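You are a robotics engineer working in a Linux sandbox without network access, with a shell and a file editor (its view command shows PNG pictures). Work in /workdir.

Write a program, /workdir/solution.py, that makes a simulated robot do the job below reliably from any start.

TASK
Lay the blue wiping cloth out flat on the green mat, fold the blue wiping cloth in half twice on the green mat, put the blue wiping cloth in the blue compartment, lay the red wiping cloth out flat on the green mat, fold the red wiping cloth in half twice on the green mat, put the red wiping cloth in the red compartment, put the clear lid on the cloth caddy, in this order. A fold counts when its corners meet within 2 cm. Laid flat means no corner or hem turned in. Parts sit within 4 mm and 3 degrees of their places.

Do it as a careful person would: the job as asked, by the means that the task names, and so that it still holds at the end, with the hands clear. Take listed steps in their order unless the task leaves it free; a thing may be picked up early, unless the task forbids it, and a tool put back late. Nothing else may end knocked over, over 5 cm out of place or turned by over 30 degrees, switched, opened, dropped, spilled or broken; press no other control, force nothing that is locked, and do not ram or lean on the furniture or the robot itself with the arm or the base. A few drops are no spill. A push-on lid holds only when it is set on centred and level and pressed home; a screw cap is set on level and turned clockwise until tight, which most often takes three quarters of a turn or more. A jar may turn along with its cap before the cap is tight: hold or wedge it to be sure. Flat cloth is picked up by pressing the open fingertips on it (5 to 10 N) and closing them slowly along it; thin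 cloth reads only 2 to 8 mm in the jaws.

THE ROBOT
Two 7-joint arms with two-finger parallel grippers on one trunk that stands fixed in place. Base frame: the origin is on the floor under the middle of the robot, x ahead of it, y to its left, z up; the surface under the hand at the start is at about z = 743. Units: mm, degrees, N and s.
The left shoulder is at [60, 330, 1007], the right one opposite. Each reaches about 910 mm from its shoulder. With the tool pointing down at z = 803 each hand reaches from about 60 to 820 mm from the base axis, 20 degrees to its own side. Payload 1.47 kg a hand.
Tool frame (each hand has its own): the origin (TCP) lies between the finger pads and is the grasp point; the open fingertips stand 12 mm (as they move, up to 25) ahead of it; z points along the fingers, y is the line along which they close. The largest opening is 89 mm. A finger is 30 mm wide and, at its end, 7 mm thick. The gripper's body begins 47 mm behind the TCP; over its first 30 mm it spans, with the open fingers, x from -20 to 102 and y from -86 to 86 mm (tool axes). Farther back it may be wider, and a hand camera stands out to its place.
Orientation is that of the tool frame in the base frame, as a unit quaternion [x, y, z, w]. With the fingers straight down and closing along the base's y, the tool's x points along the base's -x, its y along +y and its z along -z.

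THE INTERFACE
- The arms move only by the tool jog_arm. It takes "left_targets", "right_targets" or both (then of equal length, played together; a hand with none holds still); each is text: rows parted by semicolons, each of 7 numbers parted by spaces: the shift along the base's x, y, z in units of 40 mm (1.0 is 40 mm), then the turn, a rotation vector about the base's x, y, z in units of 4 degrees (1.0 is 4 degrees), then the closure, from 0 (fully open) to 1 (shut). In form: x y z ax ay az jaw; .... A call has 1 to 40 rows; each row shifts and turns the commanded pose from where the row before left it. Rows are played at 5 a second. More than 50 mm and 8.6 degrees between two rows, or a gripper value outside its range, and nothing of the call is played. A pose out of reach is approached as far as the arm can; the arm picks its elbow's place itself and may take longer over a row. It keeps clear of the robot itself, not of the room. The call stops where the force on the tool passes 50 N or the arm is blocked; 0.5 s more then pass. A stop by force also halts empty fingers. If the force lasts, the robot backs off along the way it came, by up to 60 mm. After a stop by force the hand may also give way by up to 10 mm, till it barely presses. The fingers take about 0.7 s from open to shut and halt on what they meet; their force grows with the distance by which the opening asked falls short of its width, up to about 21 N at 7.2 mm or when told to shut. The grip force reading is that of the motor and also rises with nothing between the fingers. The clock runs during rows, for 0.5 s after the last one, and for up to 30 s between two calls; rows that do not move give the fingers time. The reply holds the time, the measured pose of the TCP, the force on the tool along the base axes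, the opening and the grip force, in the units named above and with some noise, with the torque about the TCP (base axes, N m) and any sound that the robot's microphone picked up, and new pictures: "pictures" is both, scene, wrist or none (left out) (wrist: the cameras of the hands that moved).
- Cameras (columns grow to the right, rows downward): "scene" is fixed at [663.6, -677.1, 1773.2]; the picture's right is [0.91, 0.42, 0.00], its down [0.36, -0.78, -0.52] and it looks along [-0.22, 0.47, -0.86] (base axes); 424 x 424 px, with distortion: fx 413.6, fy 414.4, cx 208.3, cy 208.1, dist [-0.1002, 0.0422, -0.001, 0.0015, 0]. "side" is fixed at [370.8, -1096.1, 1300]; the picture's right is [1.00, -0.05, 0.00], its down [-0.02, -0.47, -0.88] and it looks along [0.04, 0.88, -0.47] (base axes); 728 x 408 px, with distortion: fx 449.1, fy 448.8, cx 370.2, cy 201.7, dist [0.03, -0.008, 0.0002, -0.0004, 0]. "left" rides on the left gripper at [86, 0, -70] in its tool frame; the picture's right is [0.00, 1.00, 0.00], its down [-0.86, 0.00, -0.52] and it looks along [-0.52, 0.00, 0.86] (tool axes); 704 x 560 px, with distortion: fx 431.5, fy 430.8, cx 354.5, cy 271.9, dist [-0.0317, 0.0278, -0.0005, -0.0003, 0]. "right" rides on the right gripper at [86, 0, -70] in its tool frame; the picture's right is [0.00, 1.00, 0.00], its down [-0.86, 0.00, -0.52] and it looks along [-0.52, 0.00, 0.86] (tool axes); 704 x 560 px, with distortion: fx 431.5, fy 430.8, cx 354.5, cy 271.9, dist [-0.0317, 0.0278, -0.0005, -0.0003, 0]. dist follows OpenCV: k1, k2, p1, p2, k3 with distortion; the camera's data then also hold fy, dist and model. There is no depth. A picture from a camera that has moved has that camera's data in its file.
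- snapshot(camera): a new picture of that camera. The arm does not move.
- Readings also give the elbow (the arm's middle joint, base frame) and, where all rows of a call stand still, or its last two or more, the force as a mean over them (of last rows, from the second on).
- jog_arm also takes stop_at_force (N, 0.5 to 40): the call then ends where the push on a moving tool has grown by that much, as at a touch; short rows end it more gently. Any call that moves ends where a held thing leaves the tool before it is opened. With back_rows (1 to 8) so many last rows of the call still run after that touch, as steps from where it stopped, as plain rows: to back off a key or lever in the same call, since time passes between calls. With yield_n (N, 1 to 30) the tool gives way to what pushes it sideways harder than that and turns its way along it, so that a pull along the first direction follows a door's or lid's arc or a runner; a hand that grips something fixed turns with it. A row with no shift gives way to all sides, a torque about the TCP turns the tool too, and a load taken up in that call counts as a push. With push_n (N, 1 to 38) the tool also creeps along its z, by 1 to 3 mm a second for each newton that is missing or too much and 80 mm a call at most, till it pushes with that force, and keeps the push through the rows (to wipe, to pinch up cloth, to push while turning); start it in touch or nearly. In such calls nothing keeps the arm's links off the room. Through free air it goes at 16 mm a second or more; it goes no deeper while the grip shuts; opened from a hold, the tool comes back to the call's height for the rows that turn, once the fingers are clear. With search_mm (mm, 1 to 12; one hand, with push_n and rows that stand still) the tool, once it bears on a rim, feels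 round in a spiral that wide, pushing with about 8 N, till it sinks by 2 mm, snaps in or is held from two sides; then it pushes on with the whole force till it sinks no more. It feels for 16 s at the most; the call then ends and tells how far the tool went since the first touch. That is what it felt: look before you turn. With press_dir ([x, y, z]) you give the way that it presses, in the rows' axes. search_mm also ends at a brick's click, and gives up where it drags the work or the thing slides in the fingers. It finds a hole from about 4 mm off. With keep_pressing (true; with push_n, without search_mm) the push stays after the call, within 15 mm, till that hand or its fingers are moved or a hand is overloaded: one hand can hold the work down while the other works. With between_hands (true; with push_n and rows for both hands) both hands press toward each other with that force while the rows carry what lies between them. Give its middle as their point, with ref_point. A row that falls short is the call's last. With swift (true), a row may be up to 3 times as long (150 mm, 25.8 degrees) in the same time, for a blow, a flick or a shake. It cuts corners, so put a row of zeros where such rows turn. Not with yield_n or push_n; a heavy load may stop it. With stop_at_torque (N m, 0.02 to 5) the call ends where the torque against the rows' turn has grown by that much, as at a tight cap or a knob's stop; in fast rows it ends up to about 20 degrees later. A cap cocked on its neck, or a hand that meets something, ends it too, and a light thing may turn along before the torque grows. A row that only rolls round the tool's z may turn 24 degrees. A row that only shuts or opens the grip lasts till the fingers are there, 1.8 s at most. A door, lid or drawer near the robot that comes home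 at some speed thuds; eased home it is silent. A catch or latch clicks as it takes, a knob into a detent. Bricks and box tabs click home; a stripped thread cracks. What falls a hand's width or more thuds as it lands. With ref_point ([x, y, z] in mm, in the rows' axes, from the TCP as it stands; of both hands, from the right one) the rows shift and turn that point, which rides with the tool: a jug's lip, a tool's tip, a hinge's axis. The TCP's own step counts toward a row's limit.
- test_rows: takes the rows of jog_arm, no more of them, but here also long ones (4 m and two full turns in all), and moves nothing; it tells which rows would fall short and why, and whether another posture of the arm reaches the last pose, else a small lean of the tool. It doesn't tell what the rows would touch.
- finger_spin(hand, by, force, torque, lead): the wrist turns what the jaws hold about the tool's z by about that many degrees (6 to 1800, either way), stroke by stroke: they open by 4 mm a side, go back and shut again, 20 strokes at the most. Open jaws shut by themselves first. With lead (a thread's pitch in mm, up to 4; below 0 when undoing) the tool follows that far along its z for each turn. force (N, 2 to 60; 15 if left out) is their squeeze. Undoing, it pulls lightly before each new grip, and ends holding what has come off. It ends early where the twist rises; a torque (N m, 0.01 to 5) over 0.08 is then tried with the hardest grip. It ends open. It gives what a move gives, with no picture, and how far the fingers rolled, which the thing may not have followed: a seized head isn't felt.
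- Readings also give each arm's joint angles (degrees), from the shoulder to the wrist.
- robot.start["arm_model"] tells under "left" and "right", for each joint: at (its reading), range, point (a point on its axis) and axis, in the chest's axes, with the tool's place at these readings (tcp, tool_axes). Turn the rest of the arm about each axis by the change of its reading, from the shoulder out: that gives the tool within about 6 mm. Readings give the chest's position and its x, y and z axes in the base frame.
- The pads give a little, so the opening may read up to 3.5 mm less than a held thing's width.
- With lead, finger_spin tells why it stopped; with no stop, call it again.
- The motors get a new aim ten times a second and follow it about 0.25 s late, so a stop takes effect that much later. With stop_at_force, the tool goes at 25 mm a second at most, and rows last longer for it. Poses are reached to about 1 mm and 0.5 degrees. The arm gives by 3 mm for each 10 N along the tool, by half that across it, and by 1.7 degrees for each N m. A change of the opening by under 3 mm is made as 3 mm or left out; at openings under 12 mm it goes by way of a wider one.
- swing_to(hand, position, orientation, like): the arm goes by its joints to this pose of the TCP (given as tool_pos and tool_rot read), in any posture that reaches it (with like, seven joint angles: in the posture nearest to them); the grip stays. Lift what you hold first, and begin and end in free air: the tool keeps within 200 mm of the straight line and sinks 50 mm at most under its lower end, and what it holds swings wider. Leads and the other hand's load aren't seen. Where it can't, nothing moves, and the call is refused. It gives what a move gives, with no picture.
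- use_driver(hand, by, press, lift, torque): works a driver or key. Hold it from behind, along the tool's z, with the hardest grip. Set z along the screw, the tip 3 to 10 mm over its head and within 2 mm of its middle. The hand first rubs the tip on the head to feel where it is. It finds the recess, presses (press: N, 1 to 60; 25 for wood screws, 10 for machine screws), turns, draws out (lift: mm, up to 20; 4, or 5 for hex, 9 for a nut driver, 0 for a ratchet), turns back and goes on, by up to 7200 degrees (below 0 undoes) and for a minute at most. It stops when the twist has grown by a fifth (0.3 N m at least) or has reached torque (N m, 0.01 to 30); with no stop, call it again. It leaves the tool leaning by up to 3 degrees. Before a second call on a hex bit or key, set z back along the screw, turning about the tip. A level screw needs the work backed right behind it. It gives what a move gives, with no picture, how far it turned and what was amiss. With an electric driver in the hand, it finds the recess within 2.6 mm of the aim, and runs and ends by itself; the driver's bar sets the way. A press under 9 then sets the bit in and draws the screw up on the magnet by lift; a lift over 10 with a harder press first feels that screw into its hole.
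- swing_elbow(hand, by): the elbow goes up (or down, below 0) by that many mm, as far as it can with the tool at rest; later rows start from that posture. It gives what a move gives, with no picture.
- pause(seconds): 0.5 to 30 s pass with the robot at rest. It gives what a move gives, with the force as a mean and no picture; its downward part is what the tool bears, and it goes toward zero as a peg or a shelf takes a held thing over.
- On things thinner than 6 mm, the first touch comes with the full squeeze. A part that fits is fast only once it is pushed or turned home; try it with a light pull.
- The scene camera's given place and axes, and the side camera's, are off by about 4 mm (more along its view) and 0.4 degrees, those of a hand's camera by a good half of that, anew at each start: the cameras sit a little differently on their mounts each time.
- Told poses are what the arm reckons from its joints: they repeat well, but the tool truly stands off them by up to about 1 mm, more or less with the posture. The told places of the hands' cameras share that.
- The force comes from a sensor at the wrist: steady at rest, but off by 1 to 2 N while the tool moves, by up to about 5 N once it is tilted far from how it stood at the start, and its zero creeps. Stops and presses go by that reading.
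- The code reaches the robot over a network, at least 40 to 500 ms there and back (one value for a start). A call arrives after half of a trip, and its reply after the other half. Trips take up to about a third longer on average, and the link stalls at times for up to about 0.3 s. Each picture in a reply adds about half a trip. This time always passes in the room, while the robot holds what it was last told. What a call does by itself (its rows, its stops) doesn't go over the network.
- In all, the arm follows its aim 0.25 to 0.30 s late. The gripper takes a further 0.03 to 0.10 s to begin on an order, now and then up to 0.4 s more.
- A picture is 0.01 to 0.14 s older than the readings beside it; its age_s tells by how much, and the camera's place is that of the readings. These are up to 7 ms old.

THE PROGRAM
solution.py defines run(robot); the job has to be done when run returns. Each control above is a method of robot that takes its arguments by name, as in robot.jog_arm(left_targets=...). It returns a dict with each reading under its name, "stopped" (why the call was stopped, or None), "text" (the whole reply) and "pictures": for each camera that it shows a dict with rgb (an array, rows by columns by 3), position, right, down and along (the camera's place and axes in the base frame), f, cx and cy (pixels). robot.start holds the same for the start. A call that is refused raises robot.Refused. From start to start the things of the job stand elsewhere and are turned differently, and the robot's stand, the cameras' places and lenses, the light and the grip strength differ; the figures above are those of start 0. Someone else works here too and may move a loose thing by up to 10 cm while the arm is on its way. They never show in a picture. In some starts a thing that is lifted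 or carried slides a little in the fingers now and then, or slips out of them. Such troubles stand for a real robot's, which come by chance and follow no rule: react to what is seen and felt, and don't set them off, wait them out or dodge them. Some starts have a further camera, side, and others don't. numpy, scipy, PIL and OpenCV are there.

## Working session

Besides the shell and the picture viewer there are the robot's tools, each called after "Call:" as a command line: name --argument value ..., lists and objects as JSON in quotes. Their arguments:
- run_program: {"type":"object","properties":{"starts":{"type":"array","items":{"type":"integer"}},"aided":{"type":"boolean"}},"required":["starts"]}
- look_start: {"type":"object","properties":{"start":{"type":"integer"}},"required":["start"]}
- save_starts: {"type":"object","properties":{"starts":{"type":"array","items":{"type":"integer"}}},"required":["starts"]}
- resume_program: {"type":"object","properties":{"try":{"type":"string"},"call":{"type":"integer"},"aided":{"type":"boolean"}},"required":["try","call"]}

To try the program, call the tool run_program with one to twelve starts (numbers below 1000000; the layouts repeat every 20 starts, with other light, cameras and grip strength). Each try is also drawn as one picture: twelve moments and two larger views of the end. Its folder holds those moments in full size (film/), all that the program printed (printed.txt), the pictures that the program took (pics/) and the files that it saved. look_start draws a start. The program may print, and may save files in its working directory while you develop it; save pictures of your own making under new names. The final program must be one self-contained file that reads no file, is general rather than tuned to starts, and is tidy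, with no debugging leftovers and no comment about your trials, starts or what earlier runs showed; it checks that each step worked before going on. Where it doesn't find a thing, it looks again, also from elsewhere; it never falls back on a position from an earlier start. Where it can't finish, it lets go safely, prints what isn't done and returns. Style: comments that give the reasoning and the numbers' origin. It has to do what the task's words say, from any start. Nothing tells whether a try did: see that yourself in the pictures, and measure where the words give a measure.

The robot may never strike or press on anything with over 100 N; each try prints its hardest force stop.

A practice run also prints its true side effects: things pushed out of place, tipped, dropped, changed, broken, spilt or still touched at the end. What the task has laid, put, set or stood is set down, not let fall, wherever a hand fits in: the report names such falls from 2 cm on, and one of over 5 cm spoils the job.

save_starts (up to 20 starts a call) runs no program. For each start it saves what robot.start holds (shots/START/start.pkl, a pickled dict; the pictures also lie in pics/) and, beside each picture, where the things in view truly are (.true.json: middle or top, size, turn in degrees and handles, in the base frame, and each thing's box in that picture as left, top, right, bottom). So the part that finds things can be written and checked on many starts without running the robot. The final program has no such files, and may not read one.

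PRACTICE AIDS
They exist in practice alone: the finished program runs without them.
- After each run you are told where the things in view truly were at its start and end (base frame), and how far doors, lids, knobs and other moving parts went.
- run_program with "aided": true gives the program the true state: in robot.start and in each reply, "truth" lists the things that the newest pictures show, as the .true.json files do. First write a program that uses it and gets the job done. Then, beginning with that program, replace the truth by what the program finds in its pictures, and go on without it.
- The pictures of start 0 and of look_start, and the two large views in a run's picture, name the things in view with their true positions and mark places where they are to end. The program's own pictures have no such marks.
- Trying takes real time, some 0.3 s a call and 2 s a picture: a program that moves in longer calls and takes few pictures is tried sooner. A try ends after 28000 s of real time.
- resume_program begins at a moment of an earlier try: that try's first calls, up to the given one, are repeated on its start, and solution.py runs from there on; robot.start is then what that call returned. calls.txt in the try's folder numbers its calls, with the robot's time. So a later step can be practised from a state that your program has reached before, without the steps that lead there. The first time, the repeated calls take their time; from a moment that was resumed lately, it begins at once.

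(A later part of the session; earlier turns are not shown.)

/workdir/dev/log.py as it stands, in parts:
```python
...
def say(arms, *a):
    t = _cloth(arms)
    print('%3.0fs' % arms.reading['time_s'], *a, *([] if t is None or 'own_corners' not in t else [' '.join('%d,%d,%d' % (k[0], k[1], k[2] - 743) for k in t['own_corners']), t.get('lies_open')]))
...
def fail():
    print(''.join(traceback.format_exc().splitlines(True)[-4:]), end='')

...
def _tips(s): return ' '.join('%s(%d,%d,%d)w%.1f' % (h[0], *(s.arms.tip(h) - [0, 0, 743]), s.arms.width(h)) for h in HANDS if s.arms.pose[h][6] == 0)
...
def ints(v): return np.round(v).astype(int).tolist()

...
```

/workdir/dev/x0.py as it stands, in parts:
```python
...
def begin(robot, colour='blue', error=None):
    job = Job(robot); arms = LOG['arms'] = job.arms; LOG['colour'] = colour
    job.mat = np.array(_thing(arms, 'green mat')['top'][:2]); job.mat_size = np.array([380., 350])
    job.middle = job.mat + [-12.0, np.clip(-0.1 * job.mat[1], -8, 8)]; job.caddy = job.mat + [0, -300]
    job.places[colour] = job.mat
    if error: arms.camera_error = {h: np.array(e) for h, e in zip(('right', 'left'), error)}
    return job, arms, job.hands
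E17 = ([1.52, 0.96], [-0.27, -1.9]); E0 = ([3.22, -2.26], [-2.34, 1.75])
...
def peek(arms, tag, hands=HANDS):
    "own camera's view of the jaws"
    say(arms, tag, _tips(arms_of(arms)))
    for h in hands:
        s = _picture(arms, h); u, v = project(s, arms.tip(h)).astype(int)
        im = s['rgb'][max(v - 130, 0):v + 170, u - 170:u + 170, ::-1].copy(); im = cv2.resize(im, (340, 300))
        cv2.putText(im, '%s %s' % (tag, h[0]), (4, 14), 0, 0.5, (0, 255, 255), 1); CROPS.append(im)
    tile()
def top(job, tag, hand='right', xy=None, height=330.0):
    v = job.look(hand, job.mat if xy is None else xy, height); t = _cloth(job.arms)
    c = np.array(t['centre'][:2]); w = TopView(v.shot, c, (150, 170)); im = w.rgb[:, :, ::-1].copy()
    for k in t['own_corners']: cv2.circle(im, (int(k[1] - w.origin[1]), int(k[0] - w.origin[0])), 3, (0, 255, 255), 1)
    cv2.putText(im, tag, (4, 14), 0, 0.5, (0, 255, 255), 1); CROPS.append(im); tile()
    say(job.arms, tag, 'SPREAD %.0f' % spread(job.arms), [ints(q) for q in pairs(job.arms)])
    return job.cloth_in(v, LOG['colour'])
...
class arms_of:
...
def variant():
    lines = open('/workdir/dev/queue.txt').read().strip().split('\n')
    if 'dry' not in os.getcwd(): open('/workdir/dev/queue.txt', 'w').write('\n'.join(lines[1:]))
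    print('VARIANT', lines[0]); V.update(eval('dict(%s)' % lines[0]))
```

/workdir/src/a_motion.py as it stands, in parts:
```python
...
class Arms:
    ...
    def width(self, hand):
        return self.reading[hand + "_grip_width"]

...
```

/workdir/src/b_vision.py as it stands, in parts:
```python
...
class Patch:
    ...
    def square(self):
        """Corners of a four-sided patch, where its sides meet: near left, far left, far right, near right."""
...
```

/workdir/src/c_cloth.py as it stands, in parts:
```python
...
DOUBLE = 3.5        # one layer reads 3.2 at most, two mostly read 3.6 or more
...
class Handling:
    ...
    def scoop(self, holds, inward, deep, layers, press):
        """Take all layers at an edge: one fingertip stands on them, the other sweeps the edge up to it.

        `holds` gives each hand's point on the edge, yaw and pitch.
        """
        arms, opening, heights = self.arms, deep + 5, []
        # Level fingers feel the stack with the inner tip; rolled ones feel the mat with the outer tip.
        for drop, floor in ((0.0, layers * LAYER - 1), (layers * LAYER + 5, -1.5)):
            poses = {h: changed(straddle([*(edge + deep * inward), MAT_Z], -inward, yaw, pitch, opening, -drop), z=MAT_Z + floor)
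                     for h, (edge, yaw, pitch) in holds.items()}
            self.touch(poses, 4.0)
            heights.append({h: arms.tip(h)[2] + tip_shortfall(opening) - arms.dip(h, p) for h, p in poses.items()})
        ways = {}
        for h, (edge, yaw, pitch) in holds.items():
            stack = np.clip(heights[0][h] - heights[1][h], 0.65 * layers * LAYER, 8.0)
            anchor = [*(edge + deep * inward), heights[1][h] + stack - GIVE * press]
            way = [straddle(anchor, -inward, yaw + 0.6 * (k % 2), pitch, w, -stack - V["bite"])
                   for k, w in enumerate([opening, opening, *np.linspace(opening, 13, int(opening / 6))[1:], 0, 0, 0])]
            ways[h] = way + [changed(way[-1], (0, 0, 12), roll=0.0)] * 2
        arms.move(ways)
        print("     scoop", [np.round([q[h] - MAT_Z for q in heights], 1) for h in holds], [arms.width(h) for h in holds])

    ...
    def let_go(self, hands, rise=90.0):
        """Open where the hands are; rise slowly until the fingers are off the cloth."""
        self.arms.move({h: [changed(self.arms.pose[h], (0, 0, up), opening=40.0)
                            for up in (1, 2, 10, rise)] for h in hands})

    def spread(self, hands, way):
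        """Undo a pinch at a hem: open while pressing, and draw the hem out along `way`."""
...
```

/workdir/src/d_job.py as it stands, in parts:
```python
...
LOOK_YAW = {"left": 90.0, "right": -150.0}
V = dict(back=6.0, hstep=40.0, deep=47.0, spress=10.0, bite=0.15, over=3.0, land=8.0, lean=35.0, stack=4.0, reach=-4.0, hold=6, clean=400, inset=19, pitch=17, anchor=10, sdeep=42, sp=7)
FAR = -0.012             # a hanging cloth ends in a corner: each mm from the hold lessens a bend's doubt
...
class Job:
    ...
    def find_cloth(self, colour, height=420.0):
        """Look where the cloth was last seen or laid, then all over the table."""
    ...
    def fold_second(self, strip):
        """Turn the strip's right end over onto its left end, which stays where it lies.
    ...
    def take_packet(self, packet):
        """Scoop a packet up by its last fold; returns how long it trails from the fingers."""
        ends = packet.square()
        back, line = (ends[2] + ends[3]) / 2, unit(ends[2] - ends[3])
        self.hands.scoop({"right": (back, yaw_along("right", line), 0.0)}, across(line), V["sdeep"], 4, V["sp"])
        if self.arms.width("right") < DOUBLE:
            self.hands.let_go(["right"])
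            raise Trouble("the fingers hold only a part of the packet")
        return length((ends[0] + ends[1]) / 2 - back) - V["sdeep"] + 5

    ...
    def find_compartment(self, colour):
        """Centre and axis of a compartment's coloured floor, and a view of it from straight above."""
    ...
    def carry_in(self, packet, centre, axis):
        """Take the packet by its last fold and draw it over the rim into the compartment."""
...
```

```bash
cd /workdir; grep -n "def take_ridge" -A32 src_053/*.py | cut -c1-170 | sed 's/^src_053.[a-z_]*.py-//' | head -50; grep -n "def fold_second" -A34 src_053/d_job.py | cut -c1-170; grep -h "ridge\|R f2" runs/053_start*/log.txt runs/055_start*/log.txt | cut -c1-140 | head -70
```

```text
src_053/d_job.py:283:    def take_ridge(self, strip):
284-        """Hold a strip across its middle; returns the hands at its far and its near side.
285-
286-        Only by the crease does a pinch take both layers. It raises them into a ridge, and the
287-        other hand takes that in the air. The hands lean apart to find room so close together.
288-        """
289-        arms, ends = self.arms, strip.square()
290-        crease, hems = (ends[1] + ends[2]) / 2, (ends[0] + ends[3]) / 2
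291-        line = unit(crease - hems)
292-        crease, hems = (strip.halfway(p, line) for p in (crease - 29 * line, hems + 27 * line))
293-        line = unit(crease - hems)
294-        crease, hems = crease + 11 * line, hems - 3 * line
295-        # The far side goes to the hand whose shoulder is nearer.
296-        far, near = HANDS if self.mat[1] > 20 else HANDS[::-1]
297-        ridge = pose(hems, MAT_Z + V["zb"], yaw_along(near, -line), 60.0, V["pitch"])
298-        arms.travel({near: changed(ridge, (*(-90 * line), 56)), far: pose(crease, TRAVEL_Z, yaw_along(far, line), V["w"])})
299-        self.hands.pinch({far: (crease, yaw_along(far, line))}, V["w"], 10.0, MAT_Z + 1, pace=6.0)
300-        arms.shift([far], (0, 0, V["up"]), pitch=V["pitch"])
301-        arms.move({near: [changed(ridge, (*(-10 * line), 46)), ridge]}, 25.0)
302-        for lower in (0, 7, 14):
303-            shut = [changed(ridge, (0, 0, -lower), opening=w, yaw=ridge[3] + 0.6 * (k % 2))
304-                    for k, w in enumerate((60, 45, 30, 20, 13, 0, 0, 0))]
305-            arms.move({near: shut}, 20.0)
306-            print("     ridge", lower, arms.width(far), arms.width(near))
307-            if arms.width(near) > DOUBLE:
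308-                break
309-        self.hands.check_holds(HANDS)
310-        return far, near
311-
312-    def fold_second(self, strip):
313-        """The same across the strip, laid toward the caddy."""
314-        arms, hands = self.arms, self.hands
315-        far, near = self.take_ridge(strip)
312:    def fold_second(self, strip):
313-        """The same across the strip, laid toward the caddy."""
314-        arms, hands = self.arms, self.hands
315-        far, near = self.take_ridge(strip)
316-        span = length((arms.pose[far] - arms.pose[near])[:2]) + V["taut"]
317-        rise = arms.pose[far][2] - arms.pose[near][2]
318-        points = ramp(V["drop"] - 0.8 * (V["up"] - V["zb"] + 12), 12, V["shallow"])
319-        # A last, low stretch draws the bottom layer straight.
320-        points += [(points[-1][0] + 0.7 * V["tail"], 20.0), (points[-1][0] + V["tail"], V["land"])]
321-        end = np.array([arms.pose[far][0] - span / 2, self.mat[1] - 45])
322-        upright, forward = heading(V["lean"])
323-        ways = {}
324-        for h, side, up in ((far, 1, rise), (near, -1, 0.0)):
325-            yaw, z = yaw_along(h, (side, 0)), MAT_Z + points[0][1] + CLEAR
326-            start = pose(end + [side * span / 2, points[-1][0] - up * forward], z + up * upright, yaw, 0.0, V["pitch"])
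327-            ways[h] = [changed(arms.pose[h], z=z + up), changed(start, roll=roll_for(yaw, (0, -1), V["lean"]))]
328-        arms.move(ways, 32.0, hold=3)
329-        hands.check_holds(HANDS)
330-        self.draw_packet(ways, points)
331-        hands.slip_off(HANDS, (0, -1))
332-        arms.move({far: changed(arms.pose[far], (60, 0, 30)), near: changed(arms.pose[near], (-60, 0, 30))})
333-        return end + [0, 55]
334-
335-    def draw_packet(self, ways, points):
336-        self.arms.move({h: [changed(way[-1], (0, -u, z - points[0][1] - CLEAR)) for u, z in points] for h, way in ways.items()}, 24.0)
337-        self.hands.check_holds(ways)
338-
339-    def take_packet(self, packet):
340-        """Scoop a packet up by its last fold; returns how long it trails from the fingers."""
341-        ends = packet.square()
342-        back, line = (ends[2] + ends[3]) / 2, unit(ends[2] - ends[3])
343-        self.hands.scoop("right", back, across(line), yaw_along("right", line))
344-        print("     scoop", self.arms.width("right"))
345-        return length((ends[0] + ends[1]) / 2 - back) - V["deep"]
346-
     ridge 0 5.2 0.4
     ridge 7 5.2 2.8
     ridge 14 5.2 2.8
R f2 tail=30 lean=30 54 [[20, 25, -5], [-15, -16, -4], [1, 4, 4], [-6, -12, 5]]
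     ridge 0 3.6 2.4
     ridge 7 3.6 2.4
     ridge 14 3.6 2.4
R f2 tail=30 lean=15 78 [[-4, -35, -1], [-7, 19, -1], [-5, -24, 0], [15, 41, 2]]
     ridge 0 3.9 5.2
R f2 tail=30 lean=15 29 [[15, -11, 0], [0, 3, 0], [-8, 6, 0], [-8, 1, 2]]
     ridge 0 4.0 4.8
R f2 tail=60 lean=15 19 [[5, -9, -2], [2, 7, -2], [-2, 8, 0], [-5, -5, 4]]
     ridge 0 3.6 0.0
     ridge 7 3.6 0.0
     ridge 14 3.6 2.4
R f2 tail=30 lean=30 83 [[11, -3, -5], [-33, -18, 0], [36, 29, 0], [-15, -7, 5]]
     ridge 0 4.1 4.1
R f2 tail=30 lean=30 34 [[1, 7, -2], [1, 11, -1], [8, -22, 0], [-11, 5, 3]]
     ridge 0 5.3 3.1
     ridge 7 5.3 4.8
R f2 tail=30 lean=30 22 [[6, -12, -1], [0, 6, -1], [0, 9, 0], [-8, -4, 2]]
     ridge 0 2.4 0.0
     ridge 7 2.4 0.0
     ridge 14 2.4 0.0
     ridge 0 8.4 0.0
     ridge 7 8.4 0.0
     ridge 14 8.4 0.0
     ridge 0 2.6 0.0
     ridge 7 2.6 0.0
     ridge 14 2.6 0.0
     ridge 0 3.6 2.3
     ridge 7 3.6 3.3
     ridge 14 3.6 4.0
R f2 tail=30 lean=30 54 [[21, -28, 0], [3, 20, 0], [-31, -14, 0], [6, 22, 0]]
     ridge 0 2.9 0.0
     ridge 7 2.9 0.0
     ridge 14 2.9 0.8
     ridge 9 4.5 9.1 [-0.1  0.1  0. ]
R f2 lean=30 zb=9 up=0 w=58 40 [[-2, -16, -2], [-8, -2, -1], [-2, -4, -1], [12, 22, 5]]
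     ridge 14 3.6 7.6 [-0.2  0.3 -0.1]
R f2 lean=30 zb=14 up=12 w=58 31 [[0, 3, -2], [-12, -13, -2], [2, 1, 2], [10, 9, 2]]
     ridge 14 5.3 2.0 [-0.4 -0.1  0.1]
     ridge 6.5 5.3 4.1 [-0.1 -0.3  2.2]
R f2 lean=10 zb=14 up=0 w=50 77 [[-16, -6, -2], [15, 24, -2], [-21, -42, -1], [21, 22, 4]]
     ridge 14 4.1 3.6 [ 0.4 -0.5  0.3]
```

```bash
cd /workdir; ls -d runs/06[0-9]* runs/05[6-9]*; for r in 061 063 065 066 067; do echo == $r; cut -c1-170 runs/${r}_*/log.txt | grep -v "^clock" | tail -22; done; grep -n "def fold_second" -A42 src_064/d_job.py | cut -c1-170
```

```text
runs/056_start17
runs/057_start17
runs/058_start17
runs/059_start17
runs/060_start17
runs/061_start17
runs/062_start17
runs/063_start17
runs/064_start17
runs/065_start17
runs/066_start17
runs/067_start17
runs/068_start17
runs/069_start17
== 061
VARIANT deep=47, spress=10, bite=0.2, over=-45
147s pic 1 right 388,-51,6 385,-51,1 384,222,1 384,221,3 0.5
     seen sides [135, 275, 137, 270] cut 5 dent 4 skew -5 area 0.480 at [454, 87] +0
147s strip [[384, 222], [522, 225], [523, -49], [387, -51]] 388,-51,6 385,-51,1 384,222,1 384,221,3 0.5
     heights [{'right': np.float64(2.1), 'left': np.float64(0.8)}, {'right': np.float64(-0.2), 'left': np.float64(-0.2)}]
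166s    part [[-1, -4, 9], [-1, -3, 6]] 389,-33,4 386,-33,1 385,219,1 385,218,3 0.48
168s scooped l(505,-4,4)w4.8 r(407,-1,6)w6.5 389,-5,10 388,-5,2 385,219,1 385,219,3 0.43
169s held l(505,-2,13)w4.8 r(406,-2,15)w5.4 388,-6,20 387,-6,12 385,219,1 385,219,3 0.42
174s low l(502,160,42)w4.8 r(403,159,42)w5.4 385,158,48 384,156,39 385,219,1 385,218,3 0.26
175s laid l(503,179,9)w4.8 r(403,177,10)w5.4 386,176,16 384,174,7 382,217,1 382,216,3 0.26
178s off  384,213,21 385,193,21 383,223,1 383,223,3 0.25
184s pic 2 right 384,213,21 385,193,21 383,223,1 383,223,3 0.25
184s end SPREAD 36 [[0, 0, -2], [1, -20, 0]] 384,213,21 385,193,21 383,223,1 383,223,3 0.25
193s flipped l(503,220,60)w0.0 r(403,217,60)w0.0 392,267,22 390,256,19 391,276,1 391,275,3 0.26
200s pic 3 right 392,267,22 390,256,19 391,276,1 391,275,3 0.26
200s flip SPREAD 27 [[0, 1, -2], [-2, -11, -3]] 392,267,22 390,256,19 391,276,1 391,275,3 0.26
== 063
147s strip [[384, 222], [521, 225], [523, -49], [386, -51]] 388,-51,6 385,-51,1 384,222,1 384,221,3 0.5
     heights [{'right': np.float64(1.6), 'left': np.float64(1.1)}, {'right': np.float64(-0.2), 'left': np.float64(-0.3)}]
164s    part [[-1, -3, 8], [0, -3, 6]] 389,-34,4 386,-34,1 385,220,1 384,219,3 0.48
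166s scooped l(504,-5,4)w9.2 r(407,-2,6)w3.1 390,-6,10 387,-5,3 385,222,1 385,221,3 0.42
167s held l(503,-2,13)w8.5 r(406,-3,14)w3.1 389,-6,19 386,-5,11 385,223,1 385,222,3 0.42
172s laid l(502,181,10)w8.5 r(403,180,11)w3.1 386,179,16 384,177,9 393,235,1 393,234,3 0.25
174s off  386,213,24 391,208,26 394,243,1 394,242,3 0.26
177s   anchored [[0, 0, 0], [0, 0, 1]] 386,212,23 390,208,25 394,243,1 394,242,3 0.26
179s iron  380,235,18 389,230,6 377,240,1 377,240,3 0.25
      force [[0, 0, 1], [0, 0, 4]]
181s ironed  379,237,20 385,225,18 376,240,1 376,239,3 0.26
183s   anchored [[-1, 0, 1], [0, 0, 2]] 379,238,20 386,223,21 376,240,1 376,240,3 0.26
189s iron  380,241,17 384,229,13 376,241,1 376,241,3 0.26
      force [[0, 0, 4], [0, 0, 6]]
191s ironed  379,239,19 382,225,18 375,239,1 375,239,3 0.26
198s pic 2 right 379,239,19 382,225,17 375,239,1 375,239,3 0.26
198s end SPREAD 22 [[0, 0, -2], [3, -14, -2]] 379,239,19 382,225,17 375,239,1 375,239,3 0.26
201s pic 3 right 379,239,19 382,225,17 375,239,1 375,239,3 0.26
201s >> carry_in 379,239,19 382,225,17 375,239,1 375,239,3 0.26
     scoop [ 3.5 -0.1] 6.1 [-0.4 -1.1  5.5]
224s pic 4 right 326,-153,18 325,-164,17 327,-140,3 328,-141,8 0.27
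224s in SPREAD 28 [[-1, 1, -5], [-1, -11, -1]] 326,-153,18 325,-164,17 327,-140,3 328,-141,8 0.27
== 065
VARIANT deep=47
147s pic 1 right 388,-51,6 385,-51,1 384,222,1 384,221,3 0.5
     seen sides [134, 275, 137, 269] cut 5 dent 3 skew -4 area 0.479 at [454, 87] +0
147s strip [[384, 222], [521, 225], [523, -49], [386, -51]] 388,-51,6 385,-51,1 384,222,1 384,221,3 0.5
147s >> fold_second 388,-51,6 385,-51,1 384,222,1 384,221,3 0.5
SHORT {'right': ([405, -30, 762, 1, -17, 0, 52], [426, 36, 979, -105, 17, 0, 52], [-11, -5, 51, 119, 17, 52, -44])} [[333, 303, 1123], [77, -292, 1302]]
SHORT {'left': ([505, -29, 762, 181, -17, 0, 52], [505, -29, 762, 181, -17, 0, 52], [-4, 62, 59, 82, -39, 76, 58]), 'right': ([405, -30, 762, 1, -17, 0, 52], [426, 35, 97
                ~~~~~^^^^^^^^^^^^^^^^^^^^^
  File "solution.py", line 218, in move
    raise Trouble("the hands would touch each other")
<run_path>.Trouble: the hands would touch each other
== 066
VARIANT deep=47
147s pic 1 right 388,-51,6 385,-51,1 384,222,1 384,221,3 0.5
     seen sides [135, 275, 137, 269] cut 5 dent 3 skew -5 area 0.480 at [454, 87] +0
147s strip [[384, 222], [521, 225], [523, -49], [387, -51]] 388,-51,6 385,-51,1 384,222,1 384,221,3 0.5
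147s >> fold_second 388,-51,6 385,-51,1 384,222,1 384,221,3 0.5
     scoop [array([ 1. , -0.3]), array([ 2.1, -0.2])] [8.5, 8.2]
166s scoop l(504,-1,13)w8.5 r(406,-3,15)w8.2 389,-7,14 389,-8,11 384,220,1 384,219,3 0.42
166s check_holds l(504,-1,13)w8.5 r(406,-3,15)w8.2 389,-7,14 389,-8,11 384,220,1 384,219,3 0.42
169s turn_over l(503,97,12)w8.5 r(405,96,13)w6.1 389,93,12 389,92,8 384,220,1 384,219,3 0.31
171s drop_end  387,120,21 391,108,23 384,220,1 384,219,3 0.31
    r = f(*a, **k)
  File "solution.py", line 834, in check_holds
    raise Trouble("the %s hand holds no cloth" % h)
<run_path>.Trouble: the left hand holds no cloth
== 067
147s pic 1 right 388,-51,6 385,-51,1 384,222,1 384,221,3 0.5
     seen sides [134, 275, 137, 269] cut 5 dent 3 skew -4 area 0.479 at [454, 87] +0
147s strip [[384, 222], [521, 225], [523, -49], [386, -51]] 388,-51,6 385,-51,1 384,222,1 384,221,3 0.5
147s >> fold_second 388,-51,6 385,-51,1 384,222,1 384,221,3 0.5
     scoop [array([ 1.1, -0.2]), array([ 2.2, -0.2])] [10.9, 6.5]
166s scoop l(503,-2,13)w10.9 r(405,-3,15)w6.5 389,-7,13 388,-6,5 387,220,1 386,220,3 0.42
166s   before l(503,-2,13)w10.9 r(405,-3,15)w6.5 389,-7,13 388,-6,5 387,220,1 386,220,3 0.42
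168s turn_over l(502,97,11)w10.9 r(404,97,15)w2.7 388,96,19 386,94,9 387,221,1 387,220,3 0.31
171s drop_end  387,108,22 389,93,28 386,221,1 386,220,3 0.33
174s   before l(504,123,13)w0.0 r(402,122,14)w3.1 383,121,7 388,121,16 377,222,1 377,221,3 0.33
177s turn_over l(504,-34,7)w0.0 r(405,-34,9)w3.1 385,-39,1 391,-35,11 370,210,1 370,209,3 0.48
177s   before l(504,-34,7)w0.0 r(405,-34,9)w3.1 385,-39,1 391,-35,11 370,210,1 370,209,3 0.48
182s turn_over l(502,207,13)w0.0 r(403,205,14)w3.1 384,201,6 389,205,16 369,212,1 369,212,5 0.26
184s drop_end  382,200,13 383,207,16 369,212,1 369,211,4 0.26
191s pic 2 right 382,200,13 383,207,16 369,212,1 369,211,4 0.26
191s end SPREAD 21 [[0, 1, -3], [-1, -7, -3]] 382,200,13 383,207,16 369,212,1 369,211,4 0.26
194s pic 3 right 382,200,13 383,207,16 369,212,1 369,211,4 0.26
194s >> carry_in 382,200,13 383,207,16 369,212,1 369,211,4 0.26
     scoop [array([3.3, 0.1])] [8.2]
209s scoop r(441,123,13)w8.2 379,197,14 379,204,18 367,209,1 367,208,4 0.21
220s pic 4 right 339,-153,19 336,-162,11 324,-156,2 325,-157,5 0.24
220s in SPREAD 23 [[-1, 1, -3], [-3, -9, -8]] 339,-153,19 336,-162,11 324,-156,2 325,-157,5 0.24
364:    def fold_second(self, strip):
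365-        """The same across the strip, laid toward the caddy."""
366-        arms, hands = self.arms, self.hands
367-        far, near = self.take_ridge(strip)
368-        span = length((arms.pose[far] - arms.pose[near])[:2]) + V["taut"]
369-        points = ramp(102 + arms.pose[near][2] - MAT_Z, 13, 3.0)
370-        # A last, low stretch draws the bottom layer straight.
371-        points += [(points[-1][0] + 0.7 * V["tail"], 20.0), (points[-1][0] + V["tail"], V["land"] + 4)]
372-        end = np.array([arms.pose[far][0] - span / 2, self.mat[1] - 45])
373-        ways = {}
374-        for h, side in ((far, 1), (near, -1)):
375-            yaw, z = yaw_along(h, (side, 0)), MAT_Z + points[0][1] + CLEAR
376-            start = pose(end + [side * span / 2, points[-1][0]], z, yaw, 0.0, -20.0)
377-            ways[h] = [changed(arms.pose[h], z=z), changed(start, roll=roll_for(yaw, (0, -1), V["lean"]))]
378-        arms.move(ways, 32.0, hold=3)
379-        hands.check_holds(HANDS)
380-        self.draw_packet(ways, points)
381-        hands.slip_off(HANDS, (0, -1))
382-        arms.move({far: changed(arms.pose[far], (60, 0, 30)), near: changed(arms.pose[near], (-60, 0, 30))})
383-        return end + [0, 50]
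384-
385-    def draw_packet(self, ways, points):
386-        self.arms.move({h: [changed(way[-1], (0, -u, z - points[0][1] - CLEAR)) for u, z in points] for h, way in ways.items()}, 24.0)
387-        self.hands.check_holds(ways)
388-
389-    def square_up(self, packet):
390-        """Laying leaves the bottom layer short: a stroke toward the folds brings the upper ones back to it."""
391-        ends = packet.square()
392-        along, up = unit(ends[2] - ends[3]), unit(ends[0] - ends[3])
393-        by = V["sx"] * along + V["sy"] * up
394-        spot = ends.mean(0) if V["sopen"] > 50 else ends[3] + 45 * along + 45 * up
395-        ridge = unit(along - up) if V["sopen"] > 50 else along
396-        self.hands.stroke("right", spot - by / 2, yaw_for("right", ridge, -180.0), V["sopen"], by, V["sforce"])
397-        return packet.centre
398-
399-    def take_packet(self, packet):
400-        """Scoop a packet up by its last fold; returns how long it trails from the fingers."""
401-        ends = packet.square()
402-        back, line = (ends[2] + ends[3]) / 2, unit(ends[2] - ends[3])
403-        self.hands.scoop("right", back, across(line), yaw_along("right", line))
404-        if self.arms.width("right") < DOUBLE + 0.5:
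405-            self.arms.shift(["right"], (0, 0, 5), roll=0.0)
406-            self.hands.let_go(["right"])
```

```bash
cd /workdir; for r in 056 057 058 069; do echo == $r; cut -c1-150 runs/${r}_*/log.txt | grep -v "^clock" | tail -20; done; ls runs/056_start17 runs/069_start17; cat dev/x8.py
```

```text
== 056
VARIANT deep=61
147s pic 1 right 388,-51,6 385,-51,1 384,222,1 384,221,3 0.5
     seen sides [135, 275, 137, 269] cut 5 dent 4 skew -5 area 0.480 at [454, 87] +0
147s strip [[384, 222], [522, 225], [523, -49], [387, -51]] 388,-51,6 385,-51,1 384,222,1 384,221,3 0.5
     heights [{'right': np.float64(1.2), 'left': np.float64(0.4)}, {'right': np.float64(-0.6), 'left': np.float64(-0.4)}]
165s    part [[0, 2, 4], [0, 5, 8]] 388,-46,6 384,-46,1 385,205,1 385,207,10 0.48
167s scooped l(504,164,4)w4.4 r(403,164,5)w6.5 384,-49,6 380,-50,1 387,166,1 385,166,8 0.41
168s held l(503,163,14)w4.4 r(403,162,15)w5.1 383,-51,6 379,-52,1 389,162,11 387,163,18 0.4
172s hang l(526,226,247)w4.4 r(426,227,246)w5.1 405,217,26 406,223,21 411,227,243 409,228,250 0.05
175s half l(527,-14,99)w4.4 r(426,-13,100)w5.1 405,136,1 413,151,6 411,-13,97 409,-13,104 0.31
175s half l(527,-14,99)w4.4 r(426,-13,100)w5.1 405,136,1 413,151,6 411,-14,96 409,-14,103 0.31
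177s arc l(526,63,64)w4.4 r(426,63,64)w5.1 405,136,1 413,151,6 411,64,61 409,65,68 0.27
179s laid l(528,84,7)w4.4 r(428,86,9)w5.1 401,130,1 408,144,5 414,87,5 412,87,12 0.27
182s open 402,135,1 410,148,6 412,96,5 410,113,5 0.27
187s pic 2 right 402,135,1 410,148,6 412,96,5 410,113,5 0.27
187s end SPREAD 52 [[-8, -13, -5], [-2, 17, 0]] 402,135,1 410,148,6 412,96,5 410,113,5 0.27
== 057
== 058
VARIANT deep=61
147s pic 1 right 388,-51,6 385,-51,1 384,222,1 384,221,3 0.5
     seen sides [135, 275, 137, 269] cut 5 dent 4 skew -5 area 0.480 at [454, 87] +0
147s strip [[384, 222], [522, 225], [523, -49], [387, -51]] 388,-51,6 385,-51,1 384,222,1 384,221,3 0.5
     heights [{'right': np.float64(1.5), 'left': np.float64(0.7)}, {'right': np.float64(-0.6), 'left': np.float64(-0.7)}]
164s    part [[0, 2, 4], [0, 5, 8]] 391,-46,6 387,-47,1 386,205,1 385,205,8 0.48
167s scooped l(504,162,4)w4.4 r(404,161,5)w4.4 383,-40,7 382,-44,1 388,161,1 386,162,8 0.39
168s held l(504,163,14)w4.4 r(404,161,15)w4.4 383,-41,7 382,-45,1 388,161,11 386,161,18 0.38
172s hang l(526,281,246)w4.4 r(427,281,247)w4.4 397,286,30 403,289,22 411,281,243 409,281,250 0.05
176s full l(527,-55,21)w4.4 r(426,-54,22)w4.4 403,144,1 411,156,6 411,-54,19 409,-54,26 0.39
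179s arc l(526,69,64)w4.4 r(427,70,65)w4.4 403,136,1 412,149,5 412,71,62 410,71,68 0.25
182s laid l(527,88,14)w4.4 r(427,88,14)w4.4 401,134,1 408,146,6 413,91,13 412,87,18 0.25
183s open  399,131,1 406,143,5 411,111,6 414,130,8 0.25
187s off  398,130,1 406,142,5 411,116,6 414,134,9 0.25
193s pic 2 right 398,130,1 406,142,5 411,116,6 414,134,9 0.25
193s end SPREAD 26 [[-8, -12, -4], [-3, -18, -3]] 398,130,1 406,142,5 411,116,6 414,134,9 0.25
== 069
167s scoop l(504,-2,13)w11.2 r(404,-3,15)w3.1 386,-5,20 386,-5,11 385,221,1 385,220,3 0.42
    F [[0, 0, 0], [0, 0, 0]]
167s check_holds l(504,-2,13)w11.2 r(404,-3,15)w3.1 386,-5,20 386,-5,11 385,221,1 385,220,3 0.42
171s turn_over l(502,181,14)w11.2 r(402,179,14)w3.1 384,180,19 384,176,12 382,218,1 382,217,3 0.25
    F [[-1, 0, 0], [0, 0, 1]]
171s check_holds l(502,181,14)w11.2 r(402,179,14)w3.1 384,180,19 384,176,12 382,218,1 382,217,3 0.25
173s drop_end  382,209,24 379,200,18 382,219,1 382,218,3 0.25
    F [[-1, 0, 3], [0, 0, 4]]
178s check_holds  379,222,2 379,204,17 381,218,1 381,218,1 0.26
179s iron  378,218,17 378,206,13 380,218,1 380,217,3 0.26
186s pic 2 right 378,218,17 378,206,13 380,218,1 380,217,3 0.26
186s end SPREAD 17 [[0, 1, -2], [0, -12, -4]] 378,218,17 378,206,13 380,218,1 380,217,3 0.26
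189s pic 3 right 378,218,17 378,206,13 380,218,1 380,217,3 0.26
189s >> carry_in 378,218,17 378,206,13 380,218,1 380,217,3 0.26
     scoop [array([ 3.7, -0.2])] [3.7]
203s scoop r(449,127,13)w3.7 374,221,18 374,208,14 374,221,1 375,220,3 0.22
                                               ~~~~~~~~~~~~~~~~^^^^^^^^
  File "solution.py", line 1278, in take_packet
    raise Trouble("the fingers hold only a part of the packet")
<run_path>.Trouble: the fingers hold only a part of the packet
runs/056_start17:
calls.txt
crops.png
film
film.png
k_01.pkl
k_02.pkl
log.txt
pics
printed.txt
solution.py
times.txt

runs/069_start17:
calls.txt
crops.png
film
film.png
k_01.pkl
k_02.pkl
k_03.pkl
log.txt
pics
printed.txt
solution.py
times.txt
def K(arms): return own(arms)
def sweep(self, holds, inward, deep, press):
    arms, opening, heights = self.arms, deep + V["off"], []
    side = {h: roll_for(yaw, -inward, 1.0) for h, (_, yaw, _) in holds.items()}
    for roll, floor in ((0.0, MAT_Z + 1.5), (8.0, MAT_Z - 1.5)):
        poses = {h: changed(pose(edge + (deep - opening / 2) * inward, floor, yaw, opening, pitch), roll=side[h] * roll)
                 for h, (edge, yaw, pitch) in holds.items()}
        self.touch(poses, 4.0)
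        heights.append({h: (arms.tip(h) - tip_shortfall(opening) * arms.axes(h)[:, 2])[2] - arms.dip(h, p) for h, p in poses.items()})
    print('     heights', [{h: round(z - MAT_Z, 1) for h, z in q.items()} for q in heights])
    ways = {h: [] for h in holds}
    for h, (edge, yaw, pitch) in holds.items():
        stack = np.clip(heights[0][h] - heights[1][h], 1.5, 8.0)
        for k, w in enumerate([opening, opening, *np.linspace(opening, 13, int(opening / 6))[1:], 0, 0, 0]):
            roll = side[h] * np.degrees(np.arcsin((stack + V["bite"]) / (max(w, 20.0) + 5)))
            axes = orientation(yaw, pitch, roll)
            jaw = axes[:, 1] * np.sign(axes[:2, 1] @ inward)
            z = heights[1][h] + stack + 15 * abs(axes[2, 0]) - GIVE * press
            tip = [*(edge + deep * inward), z] - w / 2 * jaw + tip_shortfall(w) * axes[:, 2]
            ways[h].append(changed(pose(tip, tip[2], yaw + 0.6 * (k % 2), w, pitch), roll=roll))
    arms.move({h: w[:6] for h, w in ways.items()}); say(arms, '   part', [ints(arms.force(h)) for h in holds])
    arms.move({h: w[6:] for h, w in ways.items()})
def run(robot):
    job, arms, hands = begin(robot, error=E17)
    V.update(deep=61, off=5, bite=0.5, spress=6, least=1.8, nin=20, fin=18, fpitch=-17, npitch=-17, h1=100, crest=30.4, slack=4, over=6, lean=-40, land=14, leave=[(4, 2, 0.5), (10, 12, 0), (12, 45, 0)]); variant()
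    try:
        strip = job.find_cloth('blue'); ends = strip.square()   # near left, far left, far right, near right
        inward = unit(ends[3] - ends[0] + ends[2] - ends[1]); line = unit(ends[1] - ends[0])
        far, near = HANDS if job.mat[1] > 20 else HANDS[::-1]
        say(arms, 'strip', ints(ends))
        P = {near: V['npitch'], far: V['fpitch']}
        sweep(hands, {near: (ends[0] + V['nin'] * line, yaw_along(near, -line), P[near]), far: (ends[1] - V['fin'] * line, yaw_along(far, line), P[far])}, inward, V['deep'], V['spress'])
        say(arms, 'scooped', _tips(arms_of(arms)))
        arms.shift(HANDS, (0, 0, 12), roll=0.0, hold=1)
        peek(arms, 'held')
        if arms.width(near) < 3.4 and 'dry' not in os.getcwd():
            arms.shift(HANDS, (0, 0, 40), hold=1); peek(arms, 'lift', [near]); return
        span = length((arms.pose[far] - arms.pose[near])[:2]); dz = 0
        drop = 274 - 2 * V['crest'] + 6
        pts = ramp(drop, 14, 3.0)[:4]; pts.append((pts[-1][0] + 30, 22.0))
        turn_y = job.mat[1] - 150; x = job.middle[0]
        def at(h, y, z, lean=0.0, w=0.0):
            s = 1 if h == far else -1; yaw = yaw_along(h, (s, 0))
            p = changed(pose((x + span / 2 * s, y), MAT_Z + z, yaw, w, P[h]), roll=roll_for(yaw, (0, 1), lean))
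            axes = orientation(*p[3:6]); jaw = axes[:, 1] * np.sign(axes[1, 1])
            return changed(p, w / 2 * jaw + (tip_shortfall(w) if w else 0) * axes[:, 2])
        y0 = turn_y + pts[-1][0]
        arms.move({h: [changed(arms.pose[h], (0, -30, 110)), at(h, y0, pts[0][1] + CLEAR)] for h in HANDS}, 36.0, hold=3)
        say(arms, 'hang', _tips(arms_of(arms)))
        arms.move({h: [at(h, y0 - u, z) for u, z in pts] for h in HANDS}, 28.0)
        far_peek(arms, 'full', near, [x, turn_y + 60, MAT_Z])
        k = K(arms); B = k[np.argsort(k[:, 1])[2:]].mean(0)
        fold = B[1] - 137; R = 137 - 2 * V['crest'] + V['slack']
        arc = [(fold + R * np.cos(np.radians(a)) , 8 + R * np.sin(np.radians(a))) for a in (150, 120, 90, 65, 45)]
        arms.move({h: [at(h, y, z) for y, z in arc] for h in HANDS}, 20.0)
        far_peek(arms, 'arc', near, [x, B[1] - 60, MAT_Z])
        k = K(arms); B = k[np.argsort(k[:, 2])[:2]].mean(0); x = B[0] + V['nin'] + span / 2
        y = B[1] - 2 * V['crest'] + V['over']; L = V['lean']; z = V['land']
        arms.move({h: [at(h, y - 8, 32, L / 2), at(h, y, z, L)] for h in HANDS}, 16.0)
        say(arms, 'laid', _tips(arms_of(arms)))
        arms.move({h: [at(h, y, z, L + 0.6 * (i % 2), w) for i, w in enumerate((13, 25, 40, 55, 64, 64))] for h in HANDS})
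        peek(arms, 'open')
        arms.move({h: [at(h, y + u, z + up, L * f, 64) for u, up, f in V['leave']] for h in HANDS}, 12.0)
        arms.shift(HANDS, (0, 0, 30))
        peek(arms, 'off')
        top(job, 'end')
    except Exception: fail()cut: 'runs/057_*/log.txt': No such file or directory
```

```bash
cd /workdir; cp -r src src_070
python3 - <<'E'
import re
p='src/c_cloth.py'; s=open(p).read()
s=s.replace("*np.linspace(opening, 13, int(opening / 6))[1:], 0, 0, 0])]","*np.linspace(opening, 13, V['rows'] + 1)[1:], 0, 0, 0])]")
open(p,'w').write(s)
p='src/d_job.py'; s=open(p).read()
s=s.replace("sdeep=42, sp=7)","sdeep=50, sp=10, rows=2)")
s=s.replace('''        if self.arms.width("right") < DOUBLE:
            self.hands.let_go(["right"])''','''        if self.arms.width("right") < 3.0:
            self.hands.let_go(["right"])''')
open(p,'w').write(s)
E
cat > dev/x14.py <<'E'

def run(robot):
    job, arms, hands = begin(robot, error=E17); variant()
    near = 'right' if job.mat[1] > 20 else 'left'
    def after(name, pics):
        f = getattr(hands, name)
        def g(*a, **k):
            r = f(*a, **k)
            peek(arms, name, pics) if pics else say(arms, name, _tips(arms_of(arms)))
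            return r
        setattr(hands, name, g)
    after('scoop', [near]); after('turn_over', []); after('drop_end', []); after('iron', [near]); after('check_holds', [])
    try:
        strip = job.find_cloth('blue'); say(arms, 'strip', ints(strip.square()))
        place = job.fold_second(strip)
        packet = top(job, 'end', xy=place)
        if V.get('stow', 1) and spread(arms) < 30:
            centre, axis, _ = job.find_compartment('blue'); job.carry_in(packet, centre, axis); top(job, 'in', xy=centre)
    except Exception: fail()
E
echo "rows=2, over=8" > dev/queue.txt; dev/dx.sh dev/x14.py
```

```text
uns/028_start17/k_10.pkl ok 0s
 21s scoop l(504,-2,14)w2.0 r(405,-3,14)w2.0 388,-51,6 385,-51,1 384,222,1 384,221,3 0.5
 21s check_holds l(504,-2,14)w2.0 r(405,-3,14)w2.0 388,-51,6 385,-51,1 384,222,1 384,221,3 0.5
 25s turn_over l(503,186,14)w2.0 r(403,183,14)w2.0 388,-51,6 385,-51,1 384,222,1 384,221,3 0.5
 25s check_holds l(503,186,14)w2.0 r(403,183,14)w2.0 388,-51,6 385,-51,1 384,222,1 384,221,3 0.5
 27s drop_end  388,-51,6 385,-51,1 384,222,1 384,221,3 0.5
 32s iron  388,-51,6 385,-51,1 384,222,1 384,221,3 0.5
 38s pic 3 right 388,-51,6 385,-51,1 384,222,1 384,221,3 0.5
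 38s end SPREAD 273 [[0, 1, -2], [-3, 0, -5]] 388,-51,6 385,-51,1 384,222,1 384,221,3 0.5
```

Call:
resume_program --try "028_start17" --call 57 --aided true

```text
start 17: the program ran to its end; ended at 212 s after 33 calls; force stops 0; side effects: none; picture: runs/071_start17/film.png
truly, at the start (base frame, mm): blue wiping cloth middle [405.0, 321.0, 760.0], its own corners [[373.0, 414.0, 741.0], [381.0, 323.0, 741.0], [357.0, 247.0, 753.0], [505.0, 359.0, 742.0]], 28% lying open; green mat top [489.0, 95.0, 743.0], turned -90.0 degrees; blue compartment top [394.0, -210.0, 744.0], turned -90.0 degrees; red wiping cloth middle [690.0, 369.0, 758.0], its own corners [[601.0, 394.0, 756.0], [668.0, 355.0, 741.0], [662.0, 307.0, 744.0], [713.0, 466.0, 741.0]], 24% lying open; red compartment top [575.0, -210.0, 744.0], turned -90.0 degrees; clear lid middle [540.0, -446.0, 758.0], turned 99.0 degrees; cloth caddy middle [484.0, -210.0, 765.0], turned -90.0 degrees
truly, at the end (base frame, mm): blue wiping cloth middle [400.0, -216.0, 752.0], its own corners [[350.0, -141.0, 756.0], [347.0, -145.0, 757.0], [363.0, -129.0, 745.0], [360.0, -144.0, 747.0]], 25% lying open; green mat top [489.0, 95.0, 743.0], turned -90.0 degrees; blue compartment top [394.0, -210.0, 744.0], turned -90.0 degrees; red wiping cloth middle [690.0, 369.0, 758.0], its own corners [[601.0, 394.0, 756.0], [668.0, 355.0, 741.0], [662.0, 307.0, 744.0], [713.0, 466.0, 741.0]], 24% lying open; red compartment top [575.0, -210.0, 744.0], turned -90.0 degrees; clear lid middle [540.0, -446.0, 758.0], turned 99.0 degrees; cloth caddy middle [484.0, -210.0, 765.0], turned -90.0 degrees
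```

```bash
cd /workdir; d=$(ls -d runs/* | tail -1); echo $d; cut -c1-150 $d/log.txt; cp $d/crops.png t.png
```

```text
runs/071_start17
clock 15:22:18
VARIANT rows=2, over=8
147s pic 1 right 388,-51,6 385,-51,1 384,222,1 384,221,3 0.5
     seen sides [134, 275, 137, 269] cut 5 dent 3 skew -4 area 0.479 at [454, 87] +0
147s strip [[384, 222], [521, 225], [523, -49], [386, -51]] 388,-51,6 385,-51,1 384,222,1 384,221,3 0.5
147s >> fold_second 388,-51,6 385,-51,1 384,222,1 384,221,3 0.5
     scoop [array([ 1.1, -0.3]), array([2.5, 0.1])] [9.2, 3.7]
164s scoop l(504,-2,14)w9.2 r(404,-3,15)w3.7 387,-6,20 386,-6,11 390,218,1 390,217,3 0.42
164s check_holds l(504,-2,14)w9.2 r(404,-3,15)w3.7 387,-6,20 386,-6,11 390,218,1 390,217,3 0.42
168s turn_over l(502,185,13)w9.2 r(402,183,15)w3.7 385,184,20 383,179,12 388,216,1 388,215,3 0.24
168s check_holds l(502,185,13)w9.2 r(402,183,15)w3.7 385,184,20 383,179,12 388,216,1 388,215,3 0.24
171s drop_end  381,190,22 385,194,19 388,216,1 388,216,3 0.24
176s iron  378,221,13 381,209,15 384,214,1 384,213,3 0.27
182s pic 2 right 378,221,13 381,209,15 384,214,1 384,213,3 0.27
182s end SPREAD 15 [[-3, 12, -2], [0, 1, -2]] 378,221,13 381,209,15 384,214,1 384,213,3 0.27
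186s pic 3 right 378,221,13 381,209,15 384,214,1 384,213,3 0.27
186s >> carry_in 378,221,13 381,209,15 384,214,1 384,213,3 0.27
     scoop [array([ 3.1, -0.3])] [4.1]
200s scoop r(449,140,12)w4.1 403,241,14 402,230,14 405,232,1 405,232,3 0.2
204s check_holds r(394,-65,128)w4.1 354,-62,21 347,-54,33 369,-67,3 367,-69,19 0.09
208s check_holds r(394,-240,11)w4.1 350,-142,13 347,-146,14 363,-129,2 360,-144,4 0.21
211s pic 4 right 350,-141,13 347,-145,14 363,-129,2 360,-144,4 0.25
211s in SPREAD 26 [[3, 15, -2], [3, 4, -1]] 350,-141,13 347,-145,14 363,-129,2 360,-144,4 0.25
```

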